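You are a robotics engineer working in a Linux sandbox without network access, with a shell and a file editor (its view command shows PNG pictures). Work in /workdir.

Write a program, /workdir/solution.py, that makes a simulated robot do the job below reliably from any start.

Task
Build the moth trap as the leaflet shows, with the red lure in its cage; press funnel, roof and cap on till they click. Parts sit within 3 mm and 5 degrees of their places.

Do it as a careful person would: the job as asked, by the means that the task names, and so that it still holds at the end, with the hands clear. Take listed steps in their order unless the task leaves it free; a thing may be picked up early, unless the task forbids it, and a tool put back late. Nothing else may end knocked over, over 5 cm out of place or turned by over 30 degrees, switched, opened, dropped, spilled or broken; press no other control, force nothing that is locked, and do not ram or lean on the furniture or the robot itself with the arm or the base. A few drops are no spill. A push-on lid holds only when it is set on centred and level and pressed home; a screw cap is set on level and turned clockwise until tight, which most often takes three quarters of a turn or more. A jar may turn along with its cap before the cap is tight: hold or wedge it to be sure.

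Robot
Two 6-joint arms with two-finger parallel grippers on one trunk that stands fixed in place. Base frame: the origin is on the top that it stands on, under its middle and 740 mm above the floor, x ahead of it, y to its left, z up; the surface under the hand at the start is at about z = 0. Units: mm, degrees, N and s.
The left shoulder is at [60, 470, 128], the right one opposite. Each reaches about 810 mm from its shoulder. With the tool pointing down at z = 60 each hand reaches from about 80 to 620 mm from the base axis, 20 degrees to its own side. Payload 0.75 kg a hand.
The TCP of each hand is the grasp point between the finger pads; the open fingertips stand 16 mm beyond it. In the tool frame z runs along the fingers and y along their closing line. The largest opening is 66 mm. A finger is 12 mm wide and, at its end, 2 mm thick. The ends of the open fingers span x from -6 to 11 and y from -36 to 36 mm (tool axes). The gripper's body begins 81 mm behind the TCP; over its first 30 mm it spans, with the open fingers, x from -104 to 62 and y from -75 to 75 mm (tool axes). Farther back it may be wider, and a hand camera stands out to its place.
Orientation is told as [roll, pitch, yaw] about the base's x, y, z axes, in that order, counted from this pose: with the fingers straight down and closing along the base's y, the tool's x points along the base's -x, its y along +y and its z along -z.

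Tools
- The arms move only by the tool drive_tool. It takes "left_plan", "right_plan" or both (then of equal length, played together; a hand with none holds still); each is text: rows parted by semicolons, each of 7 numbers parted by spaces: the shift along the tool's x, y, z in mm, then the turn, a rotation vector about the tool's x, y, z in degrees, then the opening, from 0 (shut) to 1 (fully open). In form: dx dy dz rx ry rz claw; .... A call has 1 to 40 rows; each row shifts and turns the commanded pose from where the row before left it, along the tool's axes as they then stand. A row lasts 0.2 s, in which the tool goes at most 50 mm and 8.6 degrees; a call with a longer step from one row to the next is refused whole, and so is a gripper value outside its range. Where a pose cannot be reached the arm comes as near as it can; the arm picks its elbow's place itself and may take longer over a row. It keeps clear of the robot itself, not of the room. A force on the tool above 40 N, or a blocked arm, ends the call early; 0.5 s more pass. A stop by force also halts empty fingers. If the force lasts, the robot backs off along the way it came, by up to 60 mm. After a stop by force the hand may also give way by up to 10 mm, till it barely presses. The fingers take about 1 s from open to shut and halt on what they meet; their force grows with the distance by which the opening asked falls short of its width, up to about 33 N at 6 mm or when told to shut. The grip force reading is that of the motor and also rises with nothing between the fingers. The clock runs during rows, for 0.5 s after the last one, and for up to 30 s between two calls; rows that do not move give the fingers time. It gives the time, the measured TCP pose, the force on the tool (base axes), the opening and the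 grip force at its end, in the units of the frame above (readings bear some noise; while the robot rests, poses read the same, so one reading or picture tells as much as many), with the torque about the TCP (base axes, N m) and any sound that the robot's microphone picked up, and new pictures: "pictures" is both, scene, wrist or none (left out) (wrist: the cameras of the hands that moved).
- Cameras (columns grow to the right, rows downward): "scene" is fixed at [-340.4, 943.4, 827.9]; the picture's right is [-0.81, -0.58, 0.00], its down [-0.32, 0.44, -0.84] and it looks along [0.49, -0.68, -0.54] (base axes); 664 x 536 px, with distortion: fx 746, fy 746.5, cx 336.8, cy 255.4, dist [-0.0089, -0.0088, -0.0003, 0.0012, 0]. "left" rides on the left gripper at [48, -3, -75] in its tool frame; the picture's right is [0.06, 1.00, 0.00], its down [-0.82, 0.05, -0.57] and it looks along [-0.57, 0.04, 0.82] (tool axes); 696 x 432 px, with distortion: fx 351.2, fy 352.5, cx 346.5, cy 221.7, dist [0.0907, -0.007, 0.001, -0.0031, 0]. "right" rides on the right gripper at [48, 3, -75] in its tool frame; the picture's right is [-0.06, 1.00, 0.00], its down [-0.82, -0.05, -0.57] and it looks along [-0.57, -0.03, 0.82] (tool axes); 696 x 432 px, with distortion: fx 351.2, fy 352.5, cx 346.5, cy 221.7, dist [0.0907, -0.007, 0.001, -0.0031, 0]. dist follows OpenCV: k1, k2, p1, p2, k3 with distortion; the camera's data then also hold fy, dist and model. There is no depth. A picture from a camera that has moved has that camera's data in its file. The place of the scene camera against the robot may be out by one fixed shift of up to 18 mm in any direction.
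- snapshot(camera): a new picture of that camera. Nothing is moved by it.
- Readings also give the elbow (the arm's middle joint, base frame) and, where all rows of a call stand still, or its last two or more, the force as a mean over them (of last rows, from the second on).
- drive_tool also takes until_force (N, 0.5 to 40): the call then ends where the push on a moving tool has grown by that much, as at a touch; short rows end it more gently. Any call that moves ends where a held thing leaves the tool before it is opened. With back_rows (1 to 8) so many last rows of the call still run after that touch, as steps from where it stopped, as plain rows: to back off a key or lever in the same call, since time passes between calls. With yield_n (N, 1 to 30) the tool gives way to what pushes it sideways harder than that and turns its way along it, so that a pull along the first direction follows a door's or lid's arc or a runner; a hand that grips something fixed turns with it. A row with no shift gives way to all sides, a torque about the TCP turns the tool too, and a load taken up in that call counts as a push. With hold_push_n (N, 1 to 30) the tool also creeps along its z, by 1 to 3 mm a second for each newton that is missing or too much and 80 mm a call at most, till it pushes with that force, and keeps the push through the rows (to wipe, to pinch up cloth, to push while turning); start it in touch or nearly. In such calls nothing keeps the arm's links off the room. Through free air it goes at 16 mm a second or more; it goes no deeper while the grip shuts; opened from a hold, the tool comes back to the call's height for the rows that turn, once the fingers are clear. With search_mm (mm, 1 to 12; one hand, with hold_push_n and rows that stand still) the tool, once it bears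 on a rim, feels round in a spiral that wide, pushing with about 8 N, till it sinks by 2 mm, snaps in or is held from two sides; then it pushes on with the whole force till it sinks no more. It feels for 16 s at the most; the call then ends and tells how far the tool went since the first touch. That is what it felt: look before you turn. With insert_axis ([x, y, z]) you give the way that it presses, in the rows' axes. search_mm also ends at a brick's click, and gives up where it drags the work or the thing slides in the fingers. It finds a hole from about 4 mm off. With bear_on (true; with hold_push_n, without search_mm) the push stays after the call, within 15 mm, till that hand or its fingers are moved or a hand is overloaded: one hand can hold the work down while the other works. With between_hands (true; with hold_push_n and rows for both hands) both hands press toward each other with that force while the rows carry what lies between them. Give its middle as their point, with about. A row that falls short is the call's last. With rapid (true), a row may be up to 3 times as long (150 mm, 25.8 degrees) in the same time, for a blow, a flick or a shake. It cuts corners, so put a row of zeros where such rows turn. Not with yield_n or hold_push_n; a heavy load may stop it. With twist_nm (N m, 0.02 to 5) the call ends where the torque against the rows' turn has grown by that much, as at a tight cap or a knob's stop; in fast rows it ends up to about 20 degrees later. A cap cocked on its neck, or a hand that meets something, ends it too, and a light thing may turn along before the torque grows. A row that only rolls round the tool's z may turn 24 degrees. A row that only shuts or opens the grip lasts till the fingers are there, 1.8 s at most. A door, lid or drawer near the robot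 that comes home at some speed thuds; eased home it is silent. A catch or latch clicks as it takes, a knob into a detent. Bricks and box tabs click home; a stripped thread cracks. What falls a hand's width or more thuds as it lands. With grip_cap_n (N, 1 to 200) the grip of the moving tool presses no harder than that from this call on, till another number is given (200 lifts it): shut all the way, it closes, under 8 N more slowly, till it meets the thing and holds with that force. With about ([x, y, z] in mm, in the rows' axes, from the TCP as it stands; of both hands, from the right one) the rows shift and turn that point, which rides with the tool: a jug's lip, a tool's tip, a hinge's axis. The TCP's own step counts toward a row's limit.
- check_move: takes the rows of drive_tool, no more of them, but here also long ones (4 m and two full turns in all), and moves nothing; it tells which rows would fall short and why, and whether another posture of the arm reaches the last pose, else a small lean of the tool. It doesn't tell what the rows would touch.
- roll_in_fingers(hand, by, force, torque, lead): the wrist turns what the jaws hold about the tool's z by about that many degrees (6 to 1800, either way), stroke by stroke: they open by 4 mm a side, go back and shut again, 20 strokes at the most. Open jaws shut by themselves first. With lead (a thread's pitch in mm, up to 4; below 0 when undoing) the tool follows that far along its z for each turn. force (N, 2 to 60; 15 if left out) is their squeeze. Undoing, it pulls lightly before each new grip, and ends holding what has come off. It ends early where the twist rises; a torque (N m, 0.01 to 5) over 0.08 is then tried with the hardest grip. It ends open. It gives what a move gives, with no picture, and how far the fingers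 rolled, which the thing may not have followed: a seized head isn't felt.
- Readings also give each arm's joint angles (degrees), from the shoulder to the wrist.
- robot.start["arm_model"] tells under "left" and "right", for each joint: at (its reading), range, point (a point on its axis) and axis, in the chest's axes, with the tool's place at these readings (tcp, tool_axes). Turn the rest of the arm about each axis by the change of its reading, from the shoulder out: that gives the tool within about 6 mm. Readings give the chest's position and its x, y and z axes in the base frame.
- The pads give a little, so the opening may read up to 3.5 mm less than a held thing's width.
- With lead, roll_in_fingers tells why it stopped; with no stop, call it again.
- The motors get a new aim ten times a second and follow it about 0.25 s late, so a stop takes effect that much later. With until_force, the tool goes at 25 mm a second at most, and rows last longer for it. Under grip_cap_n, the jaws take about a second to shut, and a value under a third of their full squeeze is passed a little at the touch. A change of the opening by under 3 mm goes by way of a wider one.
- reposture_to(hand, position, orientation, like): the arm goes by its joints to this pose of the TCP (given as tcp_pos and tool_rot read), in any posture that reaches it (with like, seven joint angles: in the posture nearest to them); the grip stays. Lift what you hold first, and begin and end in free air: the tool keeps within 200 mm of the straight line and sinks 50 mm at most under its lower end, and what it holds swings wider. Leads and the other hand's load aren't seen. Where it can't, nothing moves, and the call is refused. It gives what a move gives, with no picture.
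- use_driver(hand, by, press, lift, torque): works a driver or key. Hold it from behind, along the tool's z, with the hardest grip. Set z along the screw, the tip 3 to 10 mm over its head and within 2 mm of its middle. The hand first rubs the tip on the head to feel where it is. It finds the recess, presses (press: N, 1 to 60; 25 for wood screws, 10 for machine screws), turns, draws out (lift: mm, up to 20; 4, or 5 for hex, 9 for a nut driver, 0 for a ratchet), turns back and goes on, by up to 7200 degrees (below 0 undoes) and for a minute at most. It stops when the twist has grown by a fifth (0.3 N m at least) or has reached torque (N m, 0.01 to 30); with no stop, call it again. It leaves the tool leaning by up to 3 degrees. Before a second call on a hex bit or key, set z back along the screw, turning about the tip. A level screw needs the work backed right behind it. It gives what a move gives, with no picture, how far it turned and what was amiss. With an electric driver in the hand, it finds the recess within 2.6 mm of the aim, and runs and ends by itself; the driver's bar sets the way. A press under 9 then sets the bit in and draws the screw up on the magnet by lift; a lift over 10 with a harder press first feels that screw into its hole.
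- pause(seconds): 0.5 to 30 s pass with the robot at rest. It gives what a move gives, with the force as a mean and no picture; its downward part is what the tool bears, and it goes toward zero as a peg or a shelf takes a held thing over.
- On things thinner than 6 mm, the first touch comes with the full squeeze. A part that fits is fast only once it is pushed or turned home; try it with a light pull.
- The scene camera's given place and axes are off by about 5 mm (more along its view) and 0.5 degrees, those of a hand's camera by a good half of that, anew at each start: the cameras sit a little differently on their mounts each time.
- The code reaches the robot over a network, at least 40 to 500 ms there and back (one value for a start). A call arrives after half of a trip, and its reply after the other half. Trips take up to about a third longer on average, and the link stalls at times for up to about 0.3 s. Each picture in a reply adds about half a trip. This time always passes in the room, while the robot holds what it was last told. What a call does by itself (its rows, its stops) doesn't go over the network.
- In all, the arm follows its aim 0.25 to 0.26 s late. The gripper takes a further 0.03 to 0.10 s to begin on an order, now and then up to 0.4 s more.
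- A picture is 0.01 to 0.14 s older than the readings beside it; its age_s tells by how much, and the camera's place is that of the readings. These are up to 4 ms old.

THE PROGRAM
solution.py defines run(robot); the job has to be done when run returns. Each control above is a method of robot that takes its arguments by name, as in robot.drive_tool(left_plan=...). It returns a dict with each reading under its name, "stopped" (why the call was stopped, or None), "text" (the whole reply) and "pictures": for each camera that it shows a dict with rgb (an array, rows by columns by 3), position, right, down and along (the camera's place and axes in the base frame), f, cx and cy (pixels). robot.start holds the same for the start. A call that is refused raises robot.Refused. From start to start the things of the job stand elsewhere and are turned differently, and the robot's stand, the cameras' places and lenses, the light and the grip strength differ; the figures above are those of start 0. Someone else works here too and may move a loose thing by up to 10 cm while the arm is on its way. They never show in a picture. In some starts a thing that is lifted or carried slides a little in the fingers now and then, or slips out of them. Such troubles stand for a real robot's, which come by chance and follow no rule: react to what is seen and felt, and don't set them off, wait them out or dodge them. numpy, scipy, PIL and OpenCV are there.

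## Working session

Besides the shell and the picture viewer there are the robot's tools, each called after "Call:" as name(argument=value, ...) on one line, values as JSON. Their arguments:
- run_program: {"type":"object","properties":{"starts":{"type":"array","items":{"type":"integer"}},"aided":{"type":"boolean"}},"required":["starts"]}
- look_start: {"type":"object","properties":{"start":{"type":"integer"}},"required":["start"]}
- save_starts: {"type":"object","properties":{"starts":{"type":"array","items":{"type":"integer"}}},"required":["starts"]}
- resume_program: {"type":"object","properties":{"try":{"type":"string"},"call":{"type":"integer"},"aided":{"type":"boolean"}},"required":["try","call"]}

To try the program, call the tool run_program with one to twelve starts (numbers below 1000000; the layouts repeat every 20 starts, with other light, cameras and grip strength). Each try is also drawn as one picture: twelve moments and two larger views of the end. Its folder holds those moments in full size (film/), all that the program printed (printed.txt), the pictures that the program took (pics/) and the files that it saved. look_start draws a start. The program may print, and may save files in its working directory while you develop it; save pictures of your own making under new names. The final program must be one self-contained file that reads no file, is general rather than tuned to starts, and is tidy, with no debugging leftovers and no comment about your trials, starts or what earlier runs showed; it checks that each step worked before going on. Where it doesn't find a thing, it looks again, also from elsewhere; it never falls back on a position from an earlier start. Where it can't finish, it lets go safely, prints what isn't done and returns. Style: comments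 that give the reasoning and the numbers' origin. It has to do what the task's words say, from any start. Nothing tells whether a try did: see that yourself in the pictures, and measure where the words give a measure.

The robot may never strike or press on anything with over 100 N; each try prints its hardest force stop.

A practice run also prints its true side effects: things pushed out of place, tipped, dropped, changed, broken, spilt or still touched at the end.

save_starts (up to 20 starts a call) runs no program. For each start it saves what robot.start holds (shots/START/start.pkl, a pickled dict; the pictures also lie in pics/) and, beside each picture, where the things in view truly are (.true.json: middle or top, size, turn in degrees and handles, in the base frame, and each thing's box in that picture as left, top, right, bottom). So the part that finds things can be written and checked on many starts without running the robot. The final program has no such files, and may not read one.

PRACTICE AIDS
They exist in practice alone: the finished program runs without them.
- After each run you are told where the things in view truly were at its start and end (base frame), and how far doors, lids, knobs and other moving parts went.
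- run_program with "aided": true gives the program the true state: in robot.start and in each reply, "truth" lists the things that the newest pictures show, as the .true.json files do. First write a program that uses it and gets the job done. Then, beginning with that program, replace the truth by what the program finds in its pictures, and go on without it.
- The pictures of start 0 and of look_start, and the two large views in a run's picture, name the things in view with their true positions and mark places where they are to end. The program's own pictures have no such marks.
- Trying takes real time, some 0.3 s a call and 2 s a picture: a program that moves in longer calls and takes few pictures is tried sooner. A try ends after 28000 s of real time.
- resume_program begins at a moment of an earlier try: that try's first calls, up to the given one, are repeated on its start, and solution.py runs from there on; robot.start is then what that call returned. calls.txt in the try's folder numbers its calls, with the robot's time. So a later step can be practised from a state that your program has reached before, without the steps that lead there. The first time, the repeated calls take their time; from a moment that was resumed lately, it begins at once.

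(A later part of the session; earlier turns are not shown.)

```bash
cd /workdir; cat dev/src/f_job.py
```

```text
# ----------------------------------------------------------------------------
# The job
# ----------------------------------------------------------------------------

def mirrored(side, position, heading, lean):
    """A tool pose that is given for the left arm, for either."""
    return tool_pose(np.multiply(position, [1, -SENSE[side], 1]), -SENSE[side] * heading, lean)


class Job:
    def __init__(self, robot):
        self.robot, self.world = robot, World(robot.start)
        self.arms = {side: Arm(robot, self.world, side) for side in SIDES}
        self.to_fit = list(SEATS)

    def other(self, arm):
        return self.arms[other_side(arm.side)]

    # ---- looking ----

    def park(self, *arms):
        """High up on the arm's own side, with its camera on the middle of the table."""
        for first in arms or self.arms.values():
            for arm in (first, self.other(first), first):   # the other one may have to make way
                rest = mirrored(arm.side, [190, 330, 340], -55, 20)
                arm.claw = float(not arm.held)
                path = [] if norm(between(arm.tool, rest)) < 25 else arm.route(rest)
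                if path:
                    arm.move(*path)
                if arm is first and path is not None:
                    break

    def overview(self):
        return self.world.look(self.robot, "scene")

    def survey(self):
        """Looks the table over from above the leaflet's height, which also calibrates the arms."""
        for camera in ("scene", *SIDES):
            self.world.see(camera, self.robot.start["pictures"][camera])
        for arm in self.arms.values():
            room = Room(self.world, arm.side)
            arm.move(*[tool for tool in climb(arm.side, arm.tool, lambda tool: room.clearance(tool, OPENING))
                       if tool[2, 3] < 350])
        views = []
        for arm in (self.arms["right"], self.arms["left"]):
            for position, heading, lean in (([300, 200, 340], -50, 15), ([170, 200, 340], -110, 0),
                                            ([200, 200, 340], 10, 25), ([190, 330, 340], -55, 20)):
                arm.travel(mirrored(arm.side, position, heading, lean))
                arm.look()
                views.append(arm.view)
        self.world.leaflet = find_leaflet([*views, self.overview()], self.world.places())

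    def known(self, name):
        return name in self.world.parent and self.world.chain(name)[-1] not in self.world.lost

    def free_arms(self, spot):
        """The nearer first."""
        return sorted((arm for arm in self.arms.values() if not arm.held),
                      key=lambda arm: norm(spot - SHOULDER[arm.side]))

    def find(self, name):
        """Unless the part's place is known, looks for it: first where it was, then everywhere."""
        if self.known(name):
            return
        near = self.world.place(name)[:3, 3] * [1, 1, 0] if name in self.world.parent else 250 * X_AXIS
        self.park()
        self.overview()
        table = grid(range(-100, 621, 60), range(-540, 541, 60), [20])
        for turn in (0, -50, 50):       # each round looks from another side
            spots = table[np.linalg.norm(table - near, axis=1).argsort()]
            while len(spots) and not self.known(name):
                spot, spots, arm = spots[0], spots[1:], self.free_arms(spots[0])[0]
                self.park(self.other(arm))
                tool = next(arm.viewpoints(spot, 40, [380, 440, 320], [70, 55, 85],
                                           turn + np.array([0, 35, -35, 80, -80])), None)
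                if tool is not None and arm.look_from(tool) and len(spots):
                    spots = spots[~in_view(arm.view, spots, self.world.places(name))]
        if not self.known(name):
            raise Missing(f"the {name} is nowhere to be seen")

    def inspect(self, name):
        """Looks at a part from near by till it is seen to stand still."""
        shape = SHAPES[name]
        for turn in (0, 35, -35, 70, -70):
            self.find(name)
            target = apply(self.world.place(name), shape.middle)
            for arm in self.free_arms(target):
                tool = next(arm.viewpoints(target, shape.radius + shape.height / 2,
                                           [240, 300, 360], [60, 75, 45], [turn]), None)
                if tool is not None:
                    verdict = arm.look_from(tool).get(name)
                    if verdict == "seen" or verdict == "moved" and arm.look().get(name) == "seen":
                        return
                    if turn:
                        self.world.lose(self.carrier(name))
                    break
        raise Trouble(f"there is no good view of the {name}")

    # ---- taking and putting down ----

    def carrier(self, name):
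        """What comes along when this part is lifted: the whole trap if it is fitted, else itself."""
        return name if name in self.to_fit else "pot"

    def take(self, name, plan):
        """Grips a part as plan() advises and lifts it. Returns the arm, or None if there is no plan."""
        world, width, root = self.world, HOLDS[name].width, self.carrier(name)
        for attempt in range(4):
            self.find(name)
            if attempt or name in world.askew or tilt(world.place(name)) > 45:
                self.inspect(name)
            grasp = plan()
            print("   plan", name, grasp and (round(grasp.cost, 1), grasp.side, round(tilt(grasp.tool @ pose(turn=FINGERS_DOWN))), round(tilt(world.place(name))), grasp.opening))  # DEV
            if grasp is None:
                return None
            world.grasps[grasp.side].append(grasp.tool)
            arm = self.arms[grasp.side]
            self.park(self.other(arm))
            if self.reach_for(arm, name, grasp):
                arm.rise(0)
                arm.set_claw(0)
                # The pads give by up to 3.5 mm; the pot's rim is only 4 mm thick.
                if max(width - 5, 1.5) < arm.gap < width + 4:
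                    world.put(root, arm.side, inv(arm.tool) @ world.place(root), spread_of(1.5, 4, 3))
                    arm.handle, arm.heard = name, ""
                    arm.rise(HOVER)
                    arm.look()
                    return arm
                print(f"The fingers missed the {name}.")
                arm.set_claw(grasp.opening)
            arm.rise(grasp.tool[2, 3] + 2 * HOVER - arm.tool[2, 3])
            arm.claw = 1.0
        raise Trouble(f"the {name} could not be gripped")

    def reach_for(self, arm, name, grasp):
        """Brings the open fingers round a part, looking on the way whether it is still there."""
        hold = inv(self.world.place(name)) @ grasp.tool

        def goal(height=0):
            return raised(self.world.place(name) @ hold, height)

        arm.claw = 1.0
        arm.travel(goal(2 * HOVER))
        self.world.loosen(self.carrier(name), spread_of(1.5, 1, 1))
        first = arm.look().get(name)    # from up here a hand that leans far looks over the part
        if first not in ("seen", "hidden") or norm(between(goal(), grasp.tool)) > 10:
            return False
        arm.claw = grasp.opening / OPENING
        arm.settle(goal(HOVER), 2)
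        second = arm.look().get(name)
        if second != "seen" and (first, second) != ("seen", "there") or norm(between(goal(), grasp.tool)) > 10:
            return False
        if not arm.settle(goal(3), 2) or arm.look().get(name) in ("moved", "gone"):
            return False
        near = arm.settle(goal(), 1.2)
        if near and name == "roof" and arm.push < TOUCH:
            arm.dip(goal(-3)[2, 3])     # its boss is low, so the fingertips go on till they touch
        print("   grip", near, between(goal(), arm.tool), arm.push)  # DEV
        return near

    def let_go(self, arm, parent, relative, spread):
        """Takes the push off, opens the fingers a little and draws the hand up."""
        arm.rise(0)
        self.world.put(arm.held, parent, relative, spread)
        width = arm.gap
        for _ in range(3):
            arm.set_claw(min(width + RELEASE, OPENING))
            if arm.gap > width + RELEASE / 2:
                break
            # The fingertips are caught in an opening, as in the cage's mouth, and would lift it.
            arm.set_claw(max(width - 4, 0))
            arm.rise(6)
        arm.rise(2 * HOVER)
        arm.set_claw(OPENING)

    def put_down(self, arm, stands):
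        """Sets what the hand holds on the table, in the first of these poses that it can reach."""
        world, root = self.world, arm.held
        self.measure_held(arm, arm.handle)
        room = Room(world, arm.side, alone=True)
        for stand in stands:
            cost, turn = best_turn_at(room, arm.handle, stand, world.relative(root), (0, HOVER))
            if cost < 15:
                break
        else:
            raise Trouble(f"there is no place to put the {root} down")

        def goal(height):
            return raised(stand @ pose(turn=rot(turn * UP)) @ inv(world.relative(root)), height)

        arm.travel(goal(HOVER))
        world.loosen(root, spread_of(1.5, 2, 2))
        arm.look()
        arm.settle(goal(POISE), 2)
        for depth in (3, 6, 9, 12):     # till the table stops it
            arm.dip(goal(-depth)[2, 3])
            if arm.push > TOUCH or arm.tool[2, 3] > goal(5 - depth)[2, 3]:
                break
        print("   put", depth, between(goal(0), arm.tool), arm.push)  # DEV
        self.let_go(arm, None, SHAPES[root].settled(world.place(root)), spread_of(4, 1, 4))
        arm.look()

    def measure_held(self, arm, name):
        """How the part hangs in the fingers, seen by the other hand if this one can't tell."""
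        other, target = self.other(arm), apply(self.world.place(name), SHAPES[name].middle)
        if arm.look().get(name) not in MEASURED:
            for tool in islice(other.viewpoints(target, SHAPES[name].radius + 40, [280, 340, 420, 520],
                                                [35, 50], [0, 30, -30]), 2):
                if other.look_from(tool).get(name) in MEASURED:
                    break
        self.park(other)

    def stands(self, root, side):
        """Poses on free spots of the table, the best first: upright, and on its side if it has toppled."""
        world, shape = self.world, SHAPES[root]
        place, joined = world.place(root), world.stack(root)
        others = {name: at for name, at in world.places().items() if name not in joined}
        radius = SHAPES["roof" if root == "pot" else root].radius
        turns = [rot(bearing(place[:3, 0]) * UP)] * (tilt(place) < 135)
        if tilt(place) > 45 and root in SMALL:
            turns += [rot(turn * UP) @ rot(shape.rest_tilts[1] * Y_AXIS) for turn in range(0, 360, 45)]
        # The trap belongs between the arms; loose parts on the given side of it, well away.
        favourite, ample = ([270, 0], 70) if root == "pot" else ([260, -200 * SENSE[side]], 110)
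        rated, spots = [], []
        for spot in grid(np.arange(120, 461, 20), np.arange(-340, 341, 20)):
            room = elbow_room(world, spot, radius, others)
            if room > 12:
                rated.append((norm((spot - favourite) * [0.5, 1]) - 2 * min(room, ample), spot))
        for _, spot in sorted(rated, key=lambda item: item[0]):
            if all(norm(spot - other) > 45 for other in spots):
                spots.append(spot)
                yield from (shape.grounded(turn, spot) for turn in turns)

    def rearrange(self, root, to_fit, gain=0):
        """Carries a loose part, or the trap, to where these parts are easier to fit by at least gain.

        Tells whether it did.
        """
        world = self.world
        joined, places = world.stack(root), world.places()
        now, options = cost_of_rest(world, to_fit, places), []
        if now < gain + 2:
            return False
        stands = self.stands(root, self.free_arms(places[root][:3, 3])[0].side)
        for stand in islice(stands, 4 if tilt(places[root]) < 45 else 18):
            after = {part: stand @ inv(places[root]) @ places[part] for part in joined}
            options.append((cost_of_rest(world, to_fit, {**places, **after}), stand))
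        # The trap is carried by its topmost part that is fast.
        handle = [part for part in SHAPES if part == root
                  or part in joined and part not in (*SMALL, *self.to_fit)][-1]
        for cost, stand in sorted(options, key=lambda option: option[0]):
            if cost >= now - gain:
                break

            def plan():
                places = world.places()
                rest = {part: place for part, place in places.items() if part not in joined}
                return best_grasp(world, handle, places, lambda side, tool: best_turn_at(
                    Room(world, side, rest, alone=True), handle, stand, inv(tool) @ places[root], (0, HOVER))[0])

            print("   rearrange", handle, round(now, 1), round(cost, 1), stand[:3, 3], stand[:3, 2])  # DEV
            arm = self.take(handle, plan)
            if arm:
                self.put_down(arm, chain([stand], self.stands(root, arm.side)))
                return True
        return False

    # ---- fitting ----

    def sight(self, arm, name, slack):
        """Looks with both hands till it is sure where the held part is against its seat.

        Since the last look, part and trap may have shifted by about slack.
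        """
        world, seat, other = self.world, SEATS[name], self.other(arm)
        world.loosen(name, spread_of(slack, slack, slack))
        world.loosen("pot", spread_of(slack, slack, slack))
        trap = world.place("pot")
        looks = [arm.look(), other.look()] if other.watches == name else [arm.look()]
        target = apply(world.place(seat.base), (seat.height + seat.entry + 10) * UP)
        views = other.viewpoints(target, 90, [230, 270, 320, 400, 500], [33, 22, 45], [35, -35, 0, 60, -60, 18, -18])
        for tool in chain(islice(views, 4), [None]):
            sure = len(looks) > 1 and world.shows(looks[-1], "pot") and world.doubt(name, seat.base) < 0.6
            if sure or "pot" in world.lost or norm(between(trap, world.place("pot"))[:3]) > 15:
                break
            if tool is None:
                looks.append(self.overview().verdicts)
            else:
                looks.append(other.look_from(tool))
                other.watches = name
        if not any(world.shows(verdicts, "pot") for verdicts in looks):
            world.lost.add("pot")
        print("   doubt", round(world.doubt(name, seat.base), 2), between(ORIGIN, world.relative(name)))  # DEV
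        return "pot" not in world.lost and world.doubt(name, seat.base) < 3     # dipping finds the rest

    def line_up(self, arm, name):
        """Holds the part over its seat. Returns the seat's pose on its base, and the hand's goal."""
        world, seat = self.world, SEATS[name]
        for _ in range(4):
            self.find("pot")
            turn = seating(world, arm.side, name, world.places(), world.relative(name))[1]
            if turn is None:
                raise Trouble(f"the {name} can't be brought to its seat as it is held")
            home = pose(seat.height * UP, rot(turn * UP))

            def goal(height=0):
                return raised(world.place(seat.base) @ home @ inv(world.relative(name)), height)

            before = goal()
            if norm(between(arm.tool, goal(seat.entry + HOVER))) > 25:
                self.park(self.other(arm))
            arm.travel(goal(seat.entry + HOVER))
            if self.sight(arm, name, 1.5) and norm(between(before, goal())) < 15:
                return home, goal
            print("   again", between(before, goal()))  # DEV
        raise Trouble(f"the {name} could not be lined up with its seat")

    def enter(self, arm, name, goal):
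        """Dips the part into its opening. Where it meets the rim, it looks again and tries beside that."""
        seat = SEATS[name]
        for offset in np.vstack([np.zeros((2, 3)), ring(1.1, 0, 5)[[0, 2, 4, 1, 3]]]):
            before = goal()
            arm.settle(goal(seat.entry + POISE), 2)
            if not self.sight(arm, name, 0.6) or norm(between(before, goal())) > 8:
                return False
            feet = apply(self.world.relative(name), POSTS if name == "roof" else np.zeros((1, 3)))
            arm.take_aim(pose(offset) @ goal(seat.entry), feet, 0.45)
            rim = goal(seat.entry)[2, 3]
            for depth in (5.5, 7.5, 9.5, 11.5):
                arm.dip(rim - depth)
                print("   dip", depth, round(rim - arm.tool[2, 3], 1), between(goal(), arm.tool)[:2], arm.push, arm.heard)  # DEV
                if arm.tool[2, 3] < rim - 3 or "snap" in arm.heard:     # 3 mm is well beyond the rim's error
                    return True
                if arm.push > 2 * TOUCH:
                    break
            arm.rise(rim + POISE - arm.tool[2, 3])
        return False

    def holds_fast(self, arm, name):
        """Pulls at a part that was pressed without a click, which may come only as the push is taken off,
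        or go unheard. If what it sits on doesn't stay behind, the part is fast; it is set down again."""
        world, seat, pressed, trap = self.world, SEATS[name], arm.tool, self.world.place("pot")
        arm.rise(0)
        if "snap" in arm.heard:
            return True
        catches = world.catches
        arm.rise(seat.entry + HOVER)
        if "snap" not in arm.heard:
            if (self.sight(arm, name, 1.5) and norm(between(trap, world.place("pot"))[:3]) < 15
                    and any(hand.view.verdicts.get(seat.base) in MEASURED for hand in self.arms.values())):
                print("   pull", name, False, between(trap, world.place("pot")))  # DEV
                world.catches = catches     # if anything popped, it was this part
                return False
            world.catches += 1
        print("   pull", name, True, between(trap, world.place("pot")), world.lost)  # DEV
        world.put("pot", None, trap, spread_of(5, 1, 5))
        world.lost.discard("pot")
        arm.creep(pressed)
        return True

    def drive_home(self, arm, name, goal):
        """Presses the part till it clicks, or lowers it to where it is let go. Tells whether that worked."""
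        if name in CATCHES:
            clicked = arm.press(goal(), self.world.relative(name)[:3, 3], CATCHES[name].force)
            return clicked or self.holds_fast(arm, name)
        if arm.tool[2, 3] > goal(SEATS[name].release + 2)[2, 3]:
            arm.creep(goal(SEATS[name].release))
        return True

    def insert(self, arm, name):
        """Puts the held part into its seat and lets go. Returns the seat's pose on its base."""
        seat = SEATS[name]
        for _ in range(3):
            home, goal = self.line_up(arm, name)
            arm.heard = ""
            if self.enter(arm, name, goal) and self.drive_home(arm, name, goal):
                self.let_go(arm, seat.base, home, spread_of(2, 2, 2))
                self.world.loosen("pot", spread_of(2, 1, 2))
                return home
            print(f"The {name} did not go in.")
            arm.rise(HOVER + max(goal(seat.entry)[2, 3] - arm.tool[2, 3], 0))
        raise Trouble(f"the {name} does not go into its seat")

    def lure_shows(self, arm):
        """Whether red shows down in the cage; None if no hand gets a view into it."""
        shows = None
        for watcher in (arm, self.other(arm)):
            mouth = self.world.place("cage") @ pose(SHAPES["cage"].height * UP)
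            # The lure shows from up to 28 degrees off the cage's axis.
            for tool in islice(watcher.viewpoints(mouth[:3, 3], 15, [125, 170], [84, 76, 95, 104],
                                                  [0, 50, -50, 100, -100, 155, -155]), 2):
                self.park(self.other(watcher))
                if watcher.look_from(tool):
                    bore = np.vstack([ring(radius, SHAPES["cage"].height, 4 * radius) for radius in range(1, 10)])
                    seen = watcher.view.evidence(watcher.view.project(apply(self.world.place("cage"), bore)), RED, 50)
                    print("   red", round((seen == RED).mean(), 2), round((seen >= 0).mean(), 2))  # DEV
                    if (seen == RED).mean() > 0.08:
                        return True
                    shows = False
        return shows

    def sits(self, arm, name, home):
        """True once a picture shows the part in its seat, False if several speak against it, else None."""
        world, other, against = self.world, self.other(arm), 0
        top = apply(world.place(name), SHAPES[name].height * UP)
        views = islice(other.viewpoints(top, 90, [230, 300], [45, 33], [0, 35, -35]), 3)
        for verdicts in chain(map(Arm.look, (other, arm)), map(other.look_from, views)):
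            off = between(home, world.relative(name))
            print("   seated", verdicts.get(name), off)  # DEV
            # The task's own limits; a part can't be lower than its seat, whatever a picture says.
            if verdicts.get(name) in MEASURED and max(norm(off[:2]), off[2]) < 3 and norm(off[3:5]) < 5:
                return True
            against += verdicts.get(name) in (*MEASURED, "gone")
            world.loosen(name, spread_of(2, 2, 2))
        return False if against > 1 else None

    def check(self, arm, name, home, guided):
        """Whether a part that has left the fingers is fitted.

        guided tells that the hand took it into its opening and, if it clicks, through its click.
        That is proof enough unless the pictures speak against it. But a catch takes only in its seat,
        so a click without a pop outweighs them.
        """
        world, seat = self.world, SEATS[name]
        shows = self.lure_shows(arm) if name == "lure" else self.sits(arm, name, home)
        if name in CATCHES:
            fitted = guided and (shows is not False or "pop" not in arm.heard)
        else:
            fitted = guided if shows is None else shows
        if fitted:
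            world.put(name, seat.base, home, spread_of(0.2, 0.1, 0.2))
            self.to_fit.remove(name)
        elif name == "lure" or not shows and self.other(arm).look().get(name) not in MEASURED:
            world.lose(name)
        else:
            world.put(name, None, world.place(name), spread_of(2, 2, 2), askew=True)
        return fitted

    def fit(self, name):
        world = self.world
        self.find("pot")
        for _ in range(3):
            arm = self.take(name, lambda: plan_fitting(world, name, world.places()))
            if arm:
                break
            # No hand can bring it straight to its seat: it, the trap or a neighbour has to move.
            movable = sorted(["pot", *self.to_fit],
                             key=lambda part: norm((world.place(part) - world.place(name))[:2, 3]))
            if not any(self.rearrange(part, [name]) for part in movable):
                break
        if not arm:
            raise Trouble(f"there is no way to bring the {name} to its seat")
        home = self.insert(arm, name)
        if not self.check(arm, name, home, True):
            raise Trouble(f"the {name} is not in its seat")

    def all_clicked(self):
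        return self.world.catches >= sum(name not in self.to_fit for name in CATCHES)

    def mend(self):
        """A pop tells that a catch has opened, but not which. It takes again only under a direct push,
        so the fitted parts are pressed in turn till one clicks."""
        for name in (*CATCHES, "funnel"):   # a push on the others may in turn open the weakest
            if self.all_clicked() or name in self.to_fit:
                continue
            self.inspect("roof" if "roof" not in self.to_fit else "funnel")
            side, tool = plan_push(self.world, name) or (None, None)
            print("   mend", name, side, side and round(tilt(tool @ pose(turn=FINGERS_DOWN))))  # DEV
            if side:
                arm, on_part = self.arms[side], inv(self.world.place(name)) @ tool
                self.park(self.other(arm))
                arm.travel(backed_off(tool))
                arm.look()
                arm.set_claw(0)
                tool, arm.heard = self.world.place(name) @ on_part, ""
                arm.settle(raised(tool, 8), 2)
                arm.press(tool, TIP, CATCHES[name].force)
                arm.rise(8)
                arm.move(backed_off(tool))
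                self.park(arm)

    def after_slip(self, arm):
        """A part that slips out over its seat may stay on the trap, or even fall into place."""
        world, name, home = self.world, arm.held, None
        if name == self.to_fit[0]:
            seat = SEATS[name]
            over = inv(world.place(seat.base)) @ world.place(name)
            if norm(over[:2, 3]) < 30:
                home = pose(seat.height * UP, rot(bearing(over[:3, 0]) * UP))
                world.put(name, seat.base, home, spread_of(6, 5, 5))
        if home is None:
            world.lose(name)
        arm.set_claw(OPENING)
        arm.rise(HOVER)
        if home is None:
            arm.look()
        else:
            self.check(arm, name, home, "snap" in arm.heard)

    def recover(self):
        """Empties the hands after a step that failed."""
        for arm in self.arms.values():
            if arm.slipped:
                self.after_slip(arm)
            elif arm.held:
                self.put_down(arm, self.stands(arm.held, arm.side))
        self.park()

    def abandon(self):
        """Where a load can't be taken to a free spot, it is lowered onto whatever is under it."""
        for arm in self.arms.values():
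            if arm.held:
                start = arm.tool
                for drop in np.arange(8, start[2, 3], 8):
                    if arm.push < TOUCH:
                        arm.creep(raised(start, -drop))
                self.let_go(arm, None, self.world.place(arm.held), spread_of(20, 1, 20))
        self.park()

    def assemble(self):
        if self.world.leaflet is None:
            self.survey()
        self.recover()
        for name in SHAPES:     # a small part that went astray may lie under a large one, so it waits
            if name not in SMALL or name not in self.world.parent:
                self.find(name)
        if len(self.to_fit) == len(SEATS):
            self.rearrange("pot", self.to_fit, gain=4)
        self.mend()
        while self.to_fit:
            print("STEP", self.to_fit[0])  # DEV
            self.fit(self.to_fit[0])
            self.mend()
        self.park()

    def tries(self, step, count):
        """Repeats a step that meets trouble. Tells whether it got through."""
        while count > 0:
            try:
                step()
                return True
            except Missing as trouble:
                print(f"Giving up: {trouble}.")
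                break
            except Exception as trouble:    # a refused call or a failed fit must not leave a part in the air either
                print(f"Trouble: {trouble}.")
                count -= 3 if isinstance(trouble, Knock) else 1     # knocking again and again would do harm
                if not isinstance(trouble, Trouble): import traceback; print('BUG', traceback.format_exc())  # DEV
        return False

    def build(self):
        if not self.tries(self.assemble, 10):
            self.tries(self.recover, 3)
            self.tries(self.abandon, 2)
        if self.to_fit:
            print(f"Not done: {', '.join(self.to_fit)} not fitted.")
        if not self.all_clicked():
            print("Not done: a catch has opened and does not take again.")
        elif not self.to_fit:
            print("The trap is built.")


def run(robot):
    Job(robot).build()
```

```bash
cd /workdir; cat dev/src/d_arm.py; cat dev/head.txt
```

```text
# ----------------------------------------------------------------------------
# Moving an arm
# ----------------------------------------------------------------------------

# Measured by turning the joints to and fro, and by pressing on the table: how many degrees friction
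# keeps each joint behind its aim; how far it sags; and its stiffness in N m for a degree.
PLAY = np.array([0.12, 0.62, 0.5, 0.15, 0.2, 0.15])
SAG = np.array([0, 0.05, 0.3, 0, 0, 0])
STIFFNESS = np.array([5, 5.5, 5, 2, 2, 2])
SHOULDER_JOINT, WRIST_JOINTS = 1, slice(3, 6)
TOUCH = 7.0     # N; friction alone makes the upward force read up to 5
POISE = 5.0     # the height from which a part is aimed at its opening


class Trouble(Exception):
    """A step that did not work."""


class Missing(Trouble):
    """A part that a full search did not bring up."""


class Knock(Trouble):
    """A hand that met something where the way was thought to be free."""


def other_side(side):
    return SIDES[1 - SIDES.index(side)]


def radial(side, point):
    return bearing(point - SHOULDER[side])


class Room:
    """What an arm must keep clear of: table, leaflet, mast, the other arm and the parts."""

    def __init__(self, world, side, places=None, alone=False):
        self.side, self.leaflet = side, world.leaflet
        self.places = places if places is not None else {
            name: place for name, place in world.places().items() if world.chain(name)[-1] != side}
        other = other_side(side)
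        # By check_move, an arm gives its own foot a berth that is some 30 mm wider.
        self.balls = np.vstack([MAST, *ARM_FEET.values(), [*SHOULDER[side], 98]])
        self.other = np.zeros((0, 4)) if alone else np.vstack(arm_balls(
            other, world.joints[other], world.place(other), world.gap[other]))

    def distance(self, balls, floor=0.0):
        """The least distance of the balls from anything, with the table counted at the height floor."""
        points = balls[:, :3]
        away = (cdist(points, self.balls[:, :3]) - self.balls[:, 3]).min(1)
        away = np.minimum(away, points[:, 2] - floor)
        if self.leaflet is not None:
            away = np.minimum(away, leaflet_distance(apply(inv(self.leaflet), points)) - LEAFLET_DOUBT)
        return min([(away - balls[:, 3]).min()] + [SHAPES[name].distance(moved(inv(place), balls))
                                                   for name, place in self.places.items()])

    def in_sight(self, eye, target, spare):
        """Whether nothing stands between the two, up to spare mm from the target."""
        balls = rod(eye, target + spare * (eye - target) / norm(eye - target), 5)
        return self.distance(balls) > 0 and (cdist(balls[:, :3], self.other[:, :3]) > self.other[:, 3]).all()

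    def clearance(self, tool, gap, load=None, floor=0.0):
        """The least distance of arm, hand and load (balls, tool frame) from anything."""
        joints = inverse(self.side, tool)
        if not within_range(joints, 2):
            return -np.inf
        links = [moved(tool, load)] if load is not None else []
        links += arm_balls(self.side, joints, tool, gap)
        balls = np.vstack(links)
        between_arms = cdist(balls[:, :3], self.other[:, :3]) - self.other[:, 3] - balls[:, 3:]
        # The upper arm starts in its own foot, so it is checked against the other arm only.
        return min(self.distance(np.vstack(links[:-1]), floor), between_arms.min(initial=np.inf))


def within_range(joints, spare):
    """With so many degrees to spare for the joints' errors: 4 to work there, 2 to pass through.

    Elbow and wrist must keep well off their straight postures, at 11 and 0 degrees.
    """
    return (joints is not None and joints[2] > 17 + 4 * spare and joints[4] > 3 * spare
            and (joints > JOINT_RANGE[0] + spare).all() and (joints < JOINT_RANGE[1] - spare).all())


def line(start, end, stride=20.0):
    """Poses along the straight way, without the start."""
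    step = between(start, end)
    count = int(max(norm(step[:3]), 4 * norm(step[3:])) / stride) + 1
    return [nudged(start, step * (i + 1) / count) for i in range(count)]


def swing(side, start, end):
    """Poses along the way on which all joints turn evenly, without the start."""
    first, last = inverse(side, start), inverse(side, end)
    count = int(max(abs(last - first) * [2.5, 2.5, 1.5, 1, 1, 1]) / 6) + 1
    return [forward(side, joints)[2] for joints in np.linspace(first, last, count + 1)[1:]]


def climb(side, tool, clearance):
    """Poses from this one up to 440 mm. Where straight up is tight or out of reach, a stride also
    goes in, out or aside, or leans the hand outward, which draws the wrist in."""
    path = [tool]
    while path[-1][2, 3] < 440:
        out = outward(radial(side, path[-1][:3, 3]))
        across, best, best_worth = np.cross(UP, out), None, -np.inf
        for penalty, (ahead, aside, lean) in enumerate(((0, 0, 0), (0, 0, 5), (-15, 0, 0), (-15, 0, 5), (0, 15, 0),
                                                       (0, -15, 0), (15, 0, 0), (-35, 0, 0))):
            if best_worth >= 28 - penalty:
                break
            tool = nudged(path[-1], np.r_[20 * UP + ahead * out + aside * across, -lean * across])
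            worth = min(clearance(tool), 28) - penalty
            if worth > best_worth:
                best, best_worth = tool, worth
        if best is None:
            break
        path.append(best)
    return path


class Arm:
    def __init__(self, robot, world, side):
        self.robot, self.world, self.side = robot, world, side
        self.claw, self.reply, self.heard, self.view = 1.0, {}, "", None
        self.handle = None          # the part by which it holds its load
        self.watches = None         # the part in the other hand that it has come to look at
        self.aim, self.sag = world.read[side], SAG.copy()   # the aim is the commanded pose

    @property
    def tool(self):
        return self.world.place(self.side)

    @property
    def gap(self):
        return self.world.gap[self.side]

    @property
    def held(self):
        return next((name for name, parent in self.world.parent.items() if parent == self.side), None)

    @property
    def slipped(self):
        """The thinnest hold, the pot's rim, keeps the fingers 4 mm apart."""
        return self.held is not None and self.gap < 1.5

    def load(self):
        """What the hand carries, as points in the tool frame."""
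        points = [apply(inv(self.tool) @ self.world.place(name), SHAPES[name].hull)
                  for name in self.world.stack(self.side)]
        return np.pad(np.vstack(points), [(0, 0), (0, 1)]) if points else None

    @property
    def angles(self):
        """Worked back from the tool's pose, which reads finer than the joints."""
        return inverse(self.side, self.world.read[self.side])

    @property
    def push(self):
        """How hard the tool is pushed up."""
        return self.reply[self.side + "_ft_force"][2]

    def play(self, aims):
        """Commands these poses, one a row, with the grip as it is set."""
        for first in range(0, len(aims), 40):
            batch = [self.aim, *aims[first:first + 40]]
            steps = [inv(before) @ after for before, after in zip(batch, batch[1:])]
            plan = "; ".join(" ".join(f"{v:.3f}" for v in [*step[:3, 3], *rotvec(step[:3, :3]), self.claw])
                             for step in steps)
            self.reply = self.robot.drive_tool(**{self.side + "_plan": plan})
            self.world.note(self.reply)
            self.heard += self.world.hear(self.reply)
            halted = self.reply["stopped"] or "out of reach" in self.reply["text"] and "out of reach"
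            self.aim = self.world.read[self.side] if halted else batch[-1]
            if self.slipped:
                raise Trouble(f"the {self.held} slipped out of the fingers")
            if halted:
                raise (Knock if "force" in halted else Trouble)(f"the {self.side} arm was stopped ({halted})")

    def set_claw(self, opening):
        self.claw = opening / OPENING
        self.play([self.aim] * 3)

    def turn_joints(self, targets, anew=False):
        """Takes the joints through these angles, each with its aim ahead by its play.

        A joint that is not to turn is held by its friction: it is aimed where it stands if its play
        is wide or all aims are set anew, else it keeps its aim.
        Returns by how much the turned joints missed.
        """
        at, turned, aims = self.angles, np.zeros(6, bool), [self.aim]
        aim = np.where((PLAY > 0.3) | anew, at - self.sag, inverse(self.side, self.aim))
        for angles in targets:
            turns = abs(angles - at) > 0.05
            aim = np.where(turns, angles - self.sag + np.sign(angles - at) * PLAY, aim)
            at, turned = np.where(turns, angles, at), turned | turns
            aims += line(aims[-1], forward(self.side, aim)[2], 33)
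        self.play(aims[1:] + aims[-1:])
        return turned * (self.angles - at)

    def turn_freely(self, targets):
        """The same in free air, where a miss teaches the sag. Up to 0.3 degrees of it is chance."""
        miss = self.turn_joints(targets)
        if self.push < TOUCH:
            self.sag += np.sign(miss) * np.maximum(np.minimum(abs(miss) / 2, 0.2), abs(miss) - 0.5)

    def way(self, path, stride):
        """Joint angles through these true poses, at most stride mm apart."""
        angles = [inverse(self.side, self.world.reading_for(self.side, tool))
                  for start, end in zip([self.tool, *path], path) for tool in line(start, end, stride)]
        if any(row is None for row in angles):
            raise Trouble(f"the {self.side} arm can't reach that far")
        return angles

    def move(self, *path):
        self.watches = None
        self.turn_freely(self.way(path, 22 if self.held else 30))

    def rise(self, height):
        """Straight up, as far as it reaches. No height just takes the push off, so that no joint creeps."""
        while height > 0 and not within_range(inverse(self.side, raised(self.tool, height)), 3):
            height -= 5
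        self.turn_joints(self.way([raised(self.tool, max(height, 0))], 12), anew=True)

    def settle(self, goal, tolerance):
        """Straight to a pose near by, and again while it is off. Tells whether it got near."""
        for _ in range(4):
            self.turn_freely(self.way([goal], 8))
            off = between(self.tool, goal)
            if max(norm(off[:2]), abs(off[2]) / 1.5, norm(off[3:])) < tolerance or self.push > TOUCH + 2:
                break
        print("   settle", _, off, self.push)  # DEV
        return norm(off[:3]) < tolerance + 3

    def levers(self, points):
        """How these points of the tool move for a degree of each joint: point, direction, joint."""
        angles = self.angles
        return slopes(lambda step: apply(forward(self.side, angles + step)[2], points), 6)

    def take_aim(self, goal, points, tolerance):
        """From just above a pose, trims the wrist till a dip will bring the tool's points onto it.

        Each joint sticks and then slips by some 0.3 degrees. That is 2.5 mm for the long links but
        only 1 mm for the wrist, so a few tries with the wrist alone land within half of that.
        """
        for attempt in range(14):
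            error, levers = apply(goal, points) - apply(self.tool, points), self.levers(points)
            # The dip's arc will take up the height and so shift the points a little.
            arc = levers[:, :2, SHOULDER_JOINT] / levers[:, 2:, SHOULDER_JOINT].mean()
            miss = error[:, :2] - arc * error[:, 2].mean()
            if np.linalg.norm(miss, axis=1).max() < tolerance * (1 + attempt / 12):
                break
            if error[:, 2].max() > -1.5 or abs(miss).max() > 4:
                self.settle(raised(goal, POISE), 2)
                continue
            effect = (levers[:, :2] - arc[..., None] * levers[:, 2].mean(0))[..., WRIST_JOINTS].reshape(-1, 3)
            angles = self.angles
            angles[WRIST_JOINTS] += np.linalg.solve(effect.T @ effect + 0.3 * np.eye(3), effect.T @ miss.ravel())
            self.turn_freely([angles])
        print("   aim", attempt, np.linalg.norm(miss, axis=1).max().round(2), error[:, 2].mean().round(1))  # DEV

    def dip(self, height):
        """Down to that height by the shoulder alone, whose jerks are nearly upright and so do no harm."""
        angles, lever = self.angles, self.levers(np.zeros((1, 3)))[0, 2, SHOULDER_JOINT]
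        step = np.eye(6)[SHOULDER_JOINT] * min(height - self.tool[2, 3], 0) / lever
        self.turn_joints([angles + step / 2, angles + step])

    def creep(self, goal):
        """Slowly to a pose near by, at which the hand may touch something."""
        self.turn_joints(self.way([goal], 4), anew=True)

    def press(self, goal, point, most):
        """To the goal, then bears straight down at a point of the tool. Tells whether that clicked.

        The cap clicks at about 12 N. From 15 N on, a sideways drift can pry the funnel's catch open,
        so the push grows by only 2 N at a time and each step leans against the drift.
        """
        self.creep(goal)
        for _ in range(most):
            print("   press", _, between(goal, self.tool), self.reply[self.side + "_ft_force"], self.heard)  # DEV
            if "snap" in self.heard or self.push > most or self.tool[2, 3] < goal[2, 3] - 6:
                break
            torques = -2 * self.levers(point[None])[0, 2] * np.degrees(1e-3)
            aim = forward(self.side, inverse(self.side, self.aim) + torques / STIFFNESS)[2]
            self.play([pose((goal - self.tool)[:3, 3] * [0.6, 0.6, 0]) @ aim] * 2)
        return "snap" in self.heard

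    def ways(self, goal, clearance):
        """Paths to try, the short ones first: up, across and down, and then also drawn in on top."""
        if inverse(self.side, goal) is None or inverse(self.side, self.tool) is None:
            return
        yield swing(self.side, self.tool, goal)
        climbs = [climb(self.side, end, clearance) for end in (self.tool, goal)]
        for pull, height in grid([0, 100, 200], [120, 200, 280, 360, 440]):
            up, down = ([tool for i, tool in enumerate(poses) if not i or tool[2, 3] < height + 10]
                        for poses in climbs)
            first, last = (pose(-pull * outward(radial(self.side, poses[-1][:3, 3]))) @ poses[-1]
                           for poses in (up, down))
            if clearance(first) > -np.inf and clearance(last) > -np.inf:
                yield (up[1:] + line(up[-1], first) + swing(self.side, first, last) + line(last, down[-1])
                       + down[-2::-1])

    def route(self, goal):
        """A clear way to the goal, or None."""
        room, load = Room(self.world, self.side), self.load()

        def clearance(tool):
            return room.clearance(tool, max(self.gap, self.claw * OPENING), load)

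        ends = [(end[:3, 3], clearance(end)) for end in (self.tool, goal)]
        best, best_score = None, -10
        for path in self.ways(goal, clearance):
            score = np.inf
            for tool in path:
                # 25 mm covers the arm's lag and cut corners; near the ends less has to do.
                wanted = min(25, *[0.8 * max(free, 0) + 0.1 * norm(tool[:3, 3] - at) for at, free in ends
                                   if free > -np.inf])
                score = min(score, clearance(tool) - wanted)
                if score <= best_score:
                    break
            else:
                best, best_score = path, score
                if score >= 0:
                    break
        return best

    def travel(self, goal):
        path = self.route(goal)
        if path is None:
            raise Trouble(f"the {self.side} arm finds no clear way")
        self.move(*path)

    def look(self):
        """Takes a picture and returns the verdicts on it."""
        self.view = self.world.look(self.robot, self.side)
        return self.view.verdicts

    def looking_at(self, target, distance, heading, slope):
        """The tool pose whose camera sees the target below the fingertips, so far away and down."""
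        # The camera's picture is free of the fingers from 3 to 27 degrees off the tool's axis.
        tool = tool_pose([0, 0, 0], heading, 90 - slope - 19)
        sight = rot(heading * UP) @ rot(slope * Y_AXIS) @ X_AXIS
        eye = (tool @ self.world.given_mount[self.side])[:3, 3]
        return pose(target - distance * sight - eye, tool[:3, :3])

    def viewpoints(self, target, spare, distances, slopes_down, turns):
        """Free poses with a clear view of the target: for each turn off the arm's line, the best."""
        room = Room(self.world, self.side)
        for turn in turns:
            for slope, distance in grid(slopes_down, distances):
                tool = self.looking_at(target, distance, radial(self.side, target) + turn, slope)
                eye = (tool @ self.world.given_mount[self.side])[:3, 3]
                if (within_range(inverse(self.side, tool), 4) and room.clearance(tool, OPENING) > 22
                        and room.in_sight(eye, target, spare)):
                    yield tool
                    break

    def look_from(self, tool):
        """The verdicts on a picture from there; none if there is no way."""
        path = self.route(tool)
        if path is None:
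            return {}
        self.move(*path)
        return self.look()
"""Builds the moth trap: funnel onto the pot, roof onto the funnel's posts, cage into the roof,
red lure into the cage, cap onto the roof. That is the leaflet's order.

The arms' readings are off by millimetres and degrees, so nothing rests on them alone:
  - Every picture is matched against models of the parts. One filter turns these matches into the
    poses of the parts and the errors of arms and cameras (View, World).
  - Grasps and ways are planned from those poses, clear of everything else (Room, best_grasp).
  - One hand fits a part while the other looks on from the side. Each step is checked: a grip by
    the gap between the fingers, a press by its click, a seat by a picture (Job).
  - A part that has moved, slipped or fallen is looked for and taken again.
"""
```

```bash
cd /workdir; grep -n -E "plan|Trouble|STEP|rearrange|built|Not done|again" runs/065_start139/log.txt | head -50; echo; grep -n -E "plan|Trouble|STEP|rearrange|built|Not done|again" runs/055_start1010/log.txt | head -40; echo; grep -l "as it is held" runs/0[4-6]*/log.txt
```

```text
13:STEP funnel
14:   plan funnel (0.3, 'left', 20, 0, 66.0)
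27:   again [  6.4  -8.9  -0.   -0.    0.2 -12. ]
43:STEP roof
44:   plan roof (np.float64(3.8), 'right', 40, 0, 66.0)
73:STEP cage
74:   plan cage (np.float64(5.0), 'right', 40, 0, 66.0)
83:Trouble: the cage can't be brought to its seat as it is held.
89:STEP cage
90:   plan cage (np.float64(4.4), 'left', 40, 0, 66.0)
99:   plan cage (np.float64(5.0), 'right', 40, 0, 66.0)
108:Trouble: the cage can't be brought to its seat as it is held.
114:STEP cage
115:   plan cage (np.float64(5.0), 'right', 40, 0, 66.0)
119:   plan cage (3.3, 'left', 40, 0, 66.0)
140:STEP lure
141:   plan lure (np.float64(2.6), 'left', 20, 0, 66.0)
163:STEP cap
164:   plan cap (0.1, 'left', 20, 0, 66.0)
195:The trap is built.

18:   rearrange pot 19.5 9.4 [400. -60.  -0.] [0. 0. 1.]
19:   plan pot (0.3, 'right', 20, 0, 66.0)
33:STEP funnel
34:   plan funnel (np.float64(3.0), 'left', 30, 0, 66.0)
44:Trouble: the funnel slipped out of the fingers.
47:STEP funnel
49:   plan funnel (np.float64(2.5), 'right', 30, 0, 66.0)
75:STEP roof
76:   plan roof (1.2, 'right', 20, 0, 66.0)
104:STEP cage
105:   plan cage (np.float64(0.6), 'right', 20, 0, 66.0)
125:STEP lure
126:   plan lure (np.float64(3.6), 'right', 40, 0, 66.0)
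129:   plan lure (np.float64(4.9), 'right', 40, 0, 66.0)
138:Trouble: the lure can't be brought to its seat as it is held.
144:STEP lure
145:   plan lure (np.float64(0.4), 'right', 20, 0, 66.0)
167:STEP cap
168:   plan cap (np.float64(1.5), 'right', 20, 0, 66.0)
199:The trap is built.

runs/055_start1010/log.txt
runs/061_start110/log.txt
runs/062_start108/log.txt
runs/065_start139/log.txt
```

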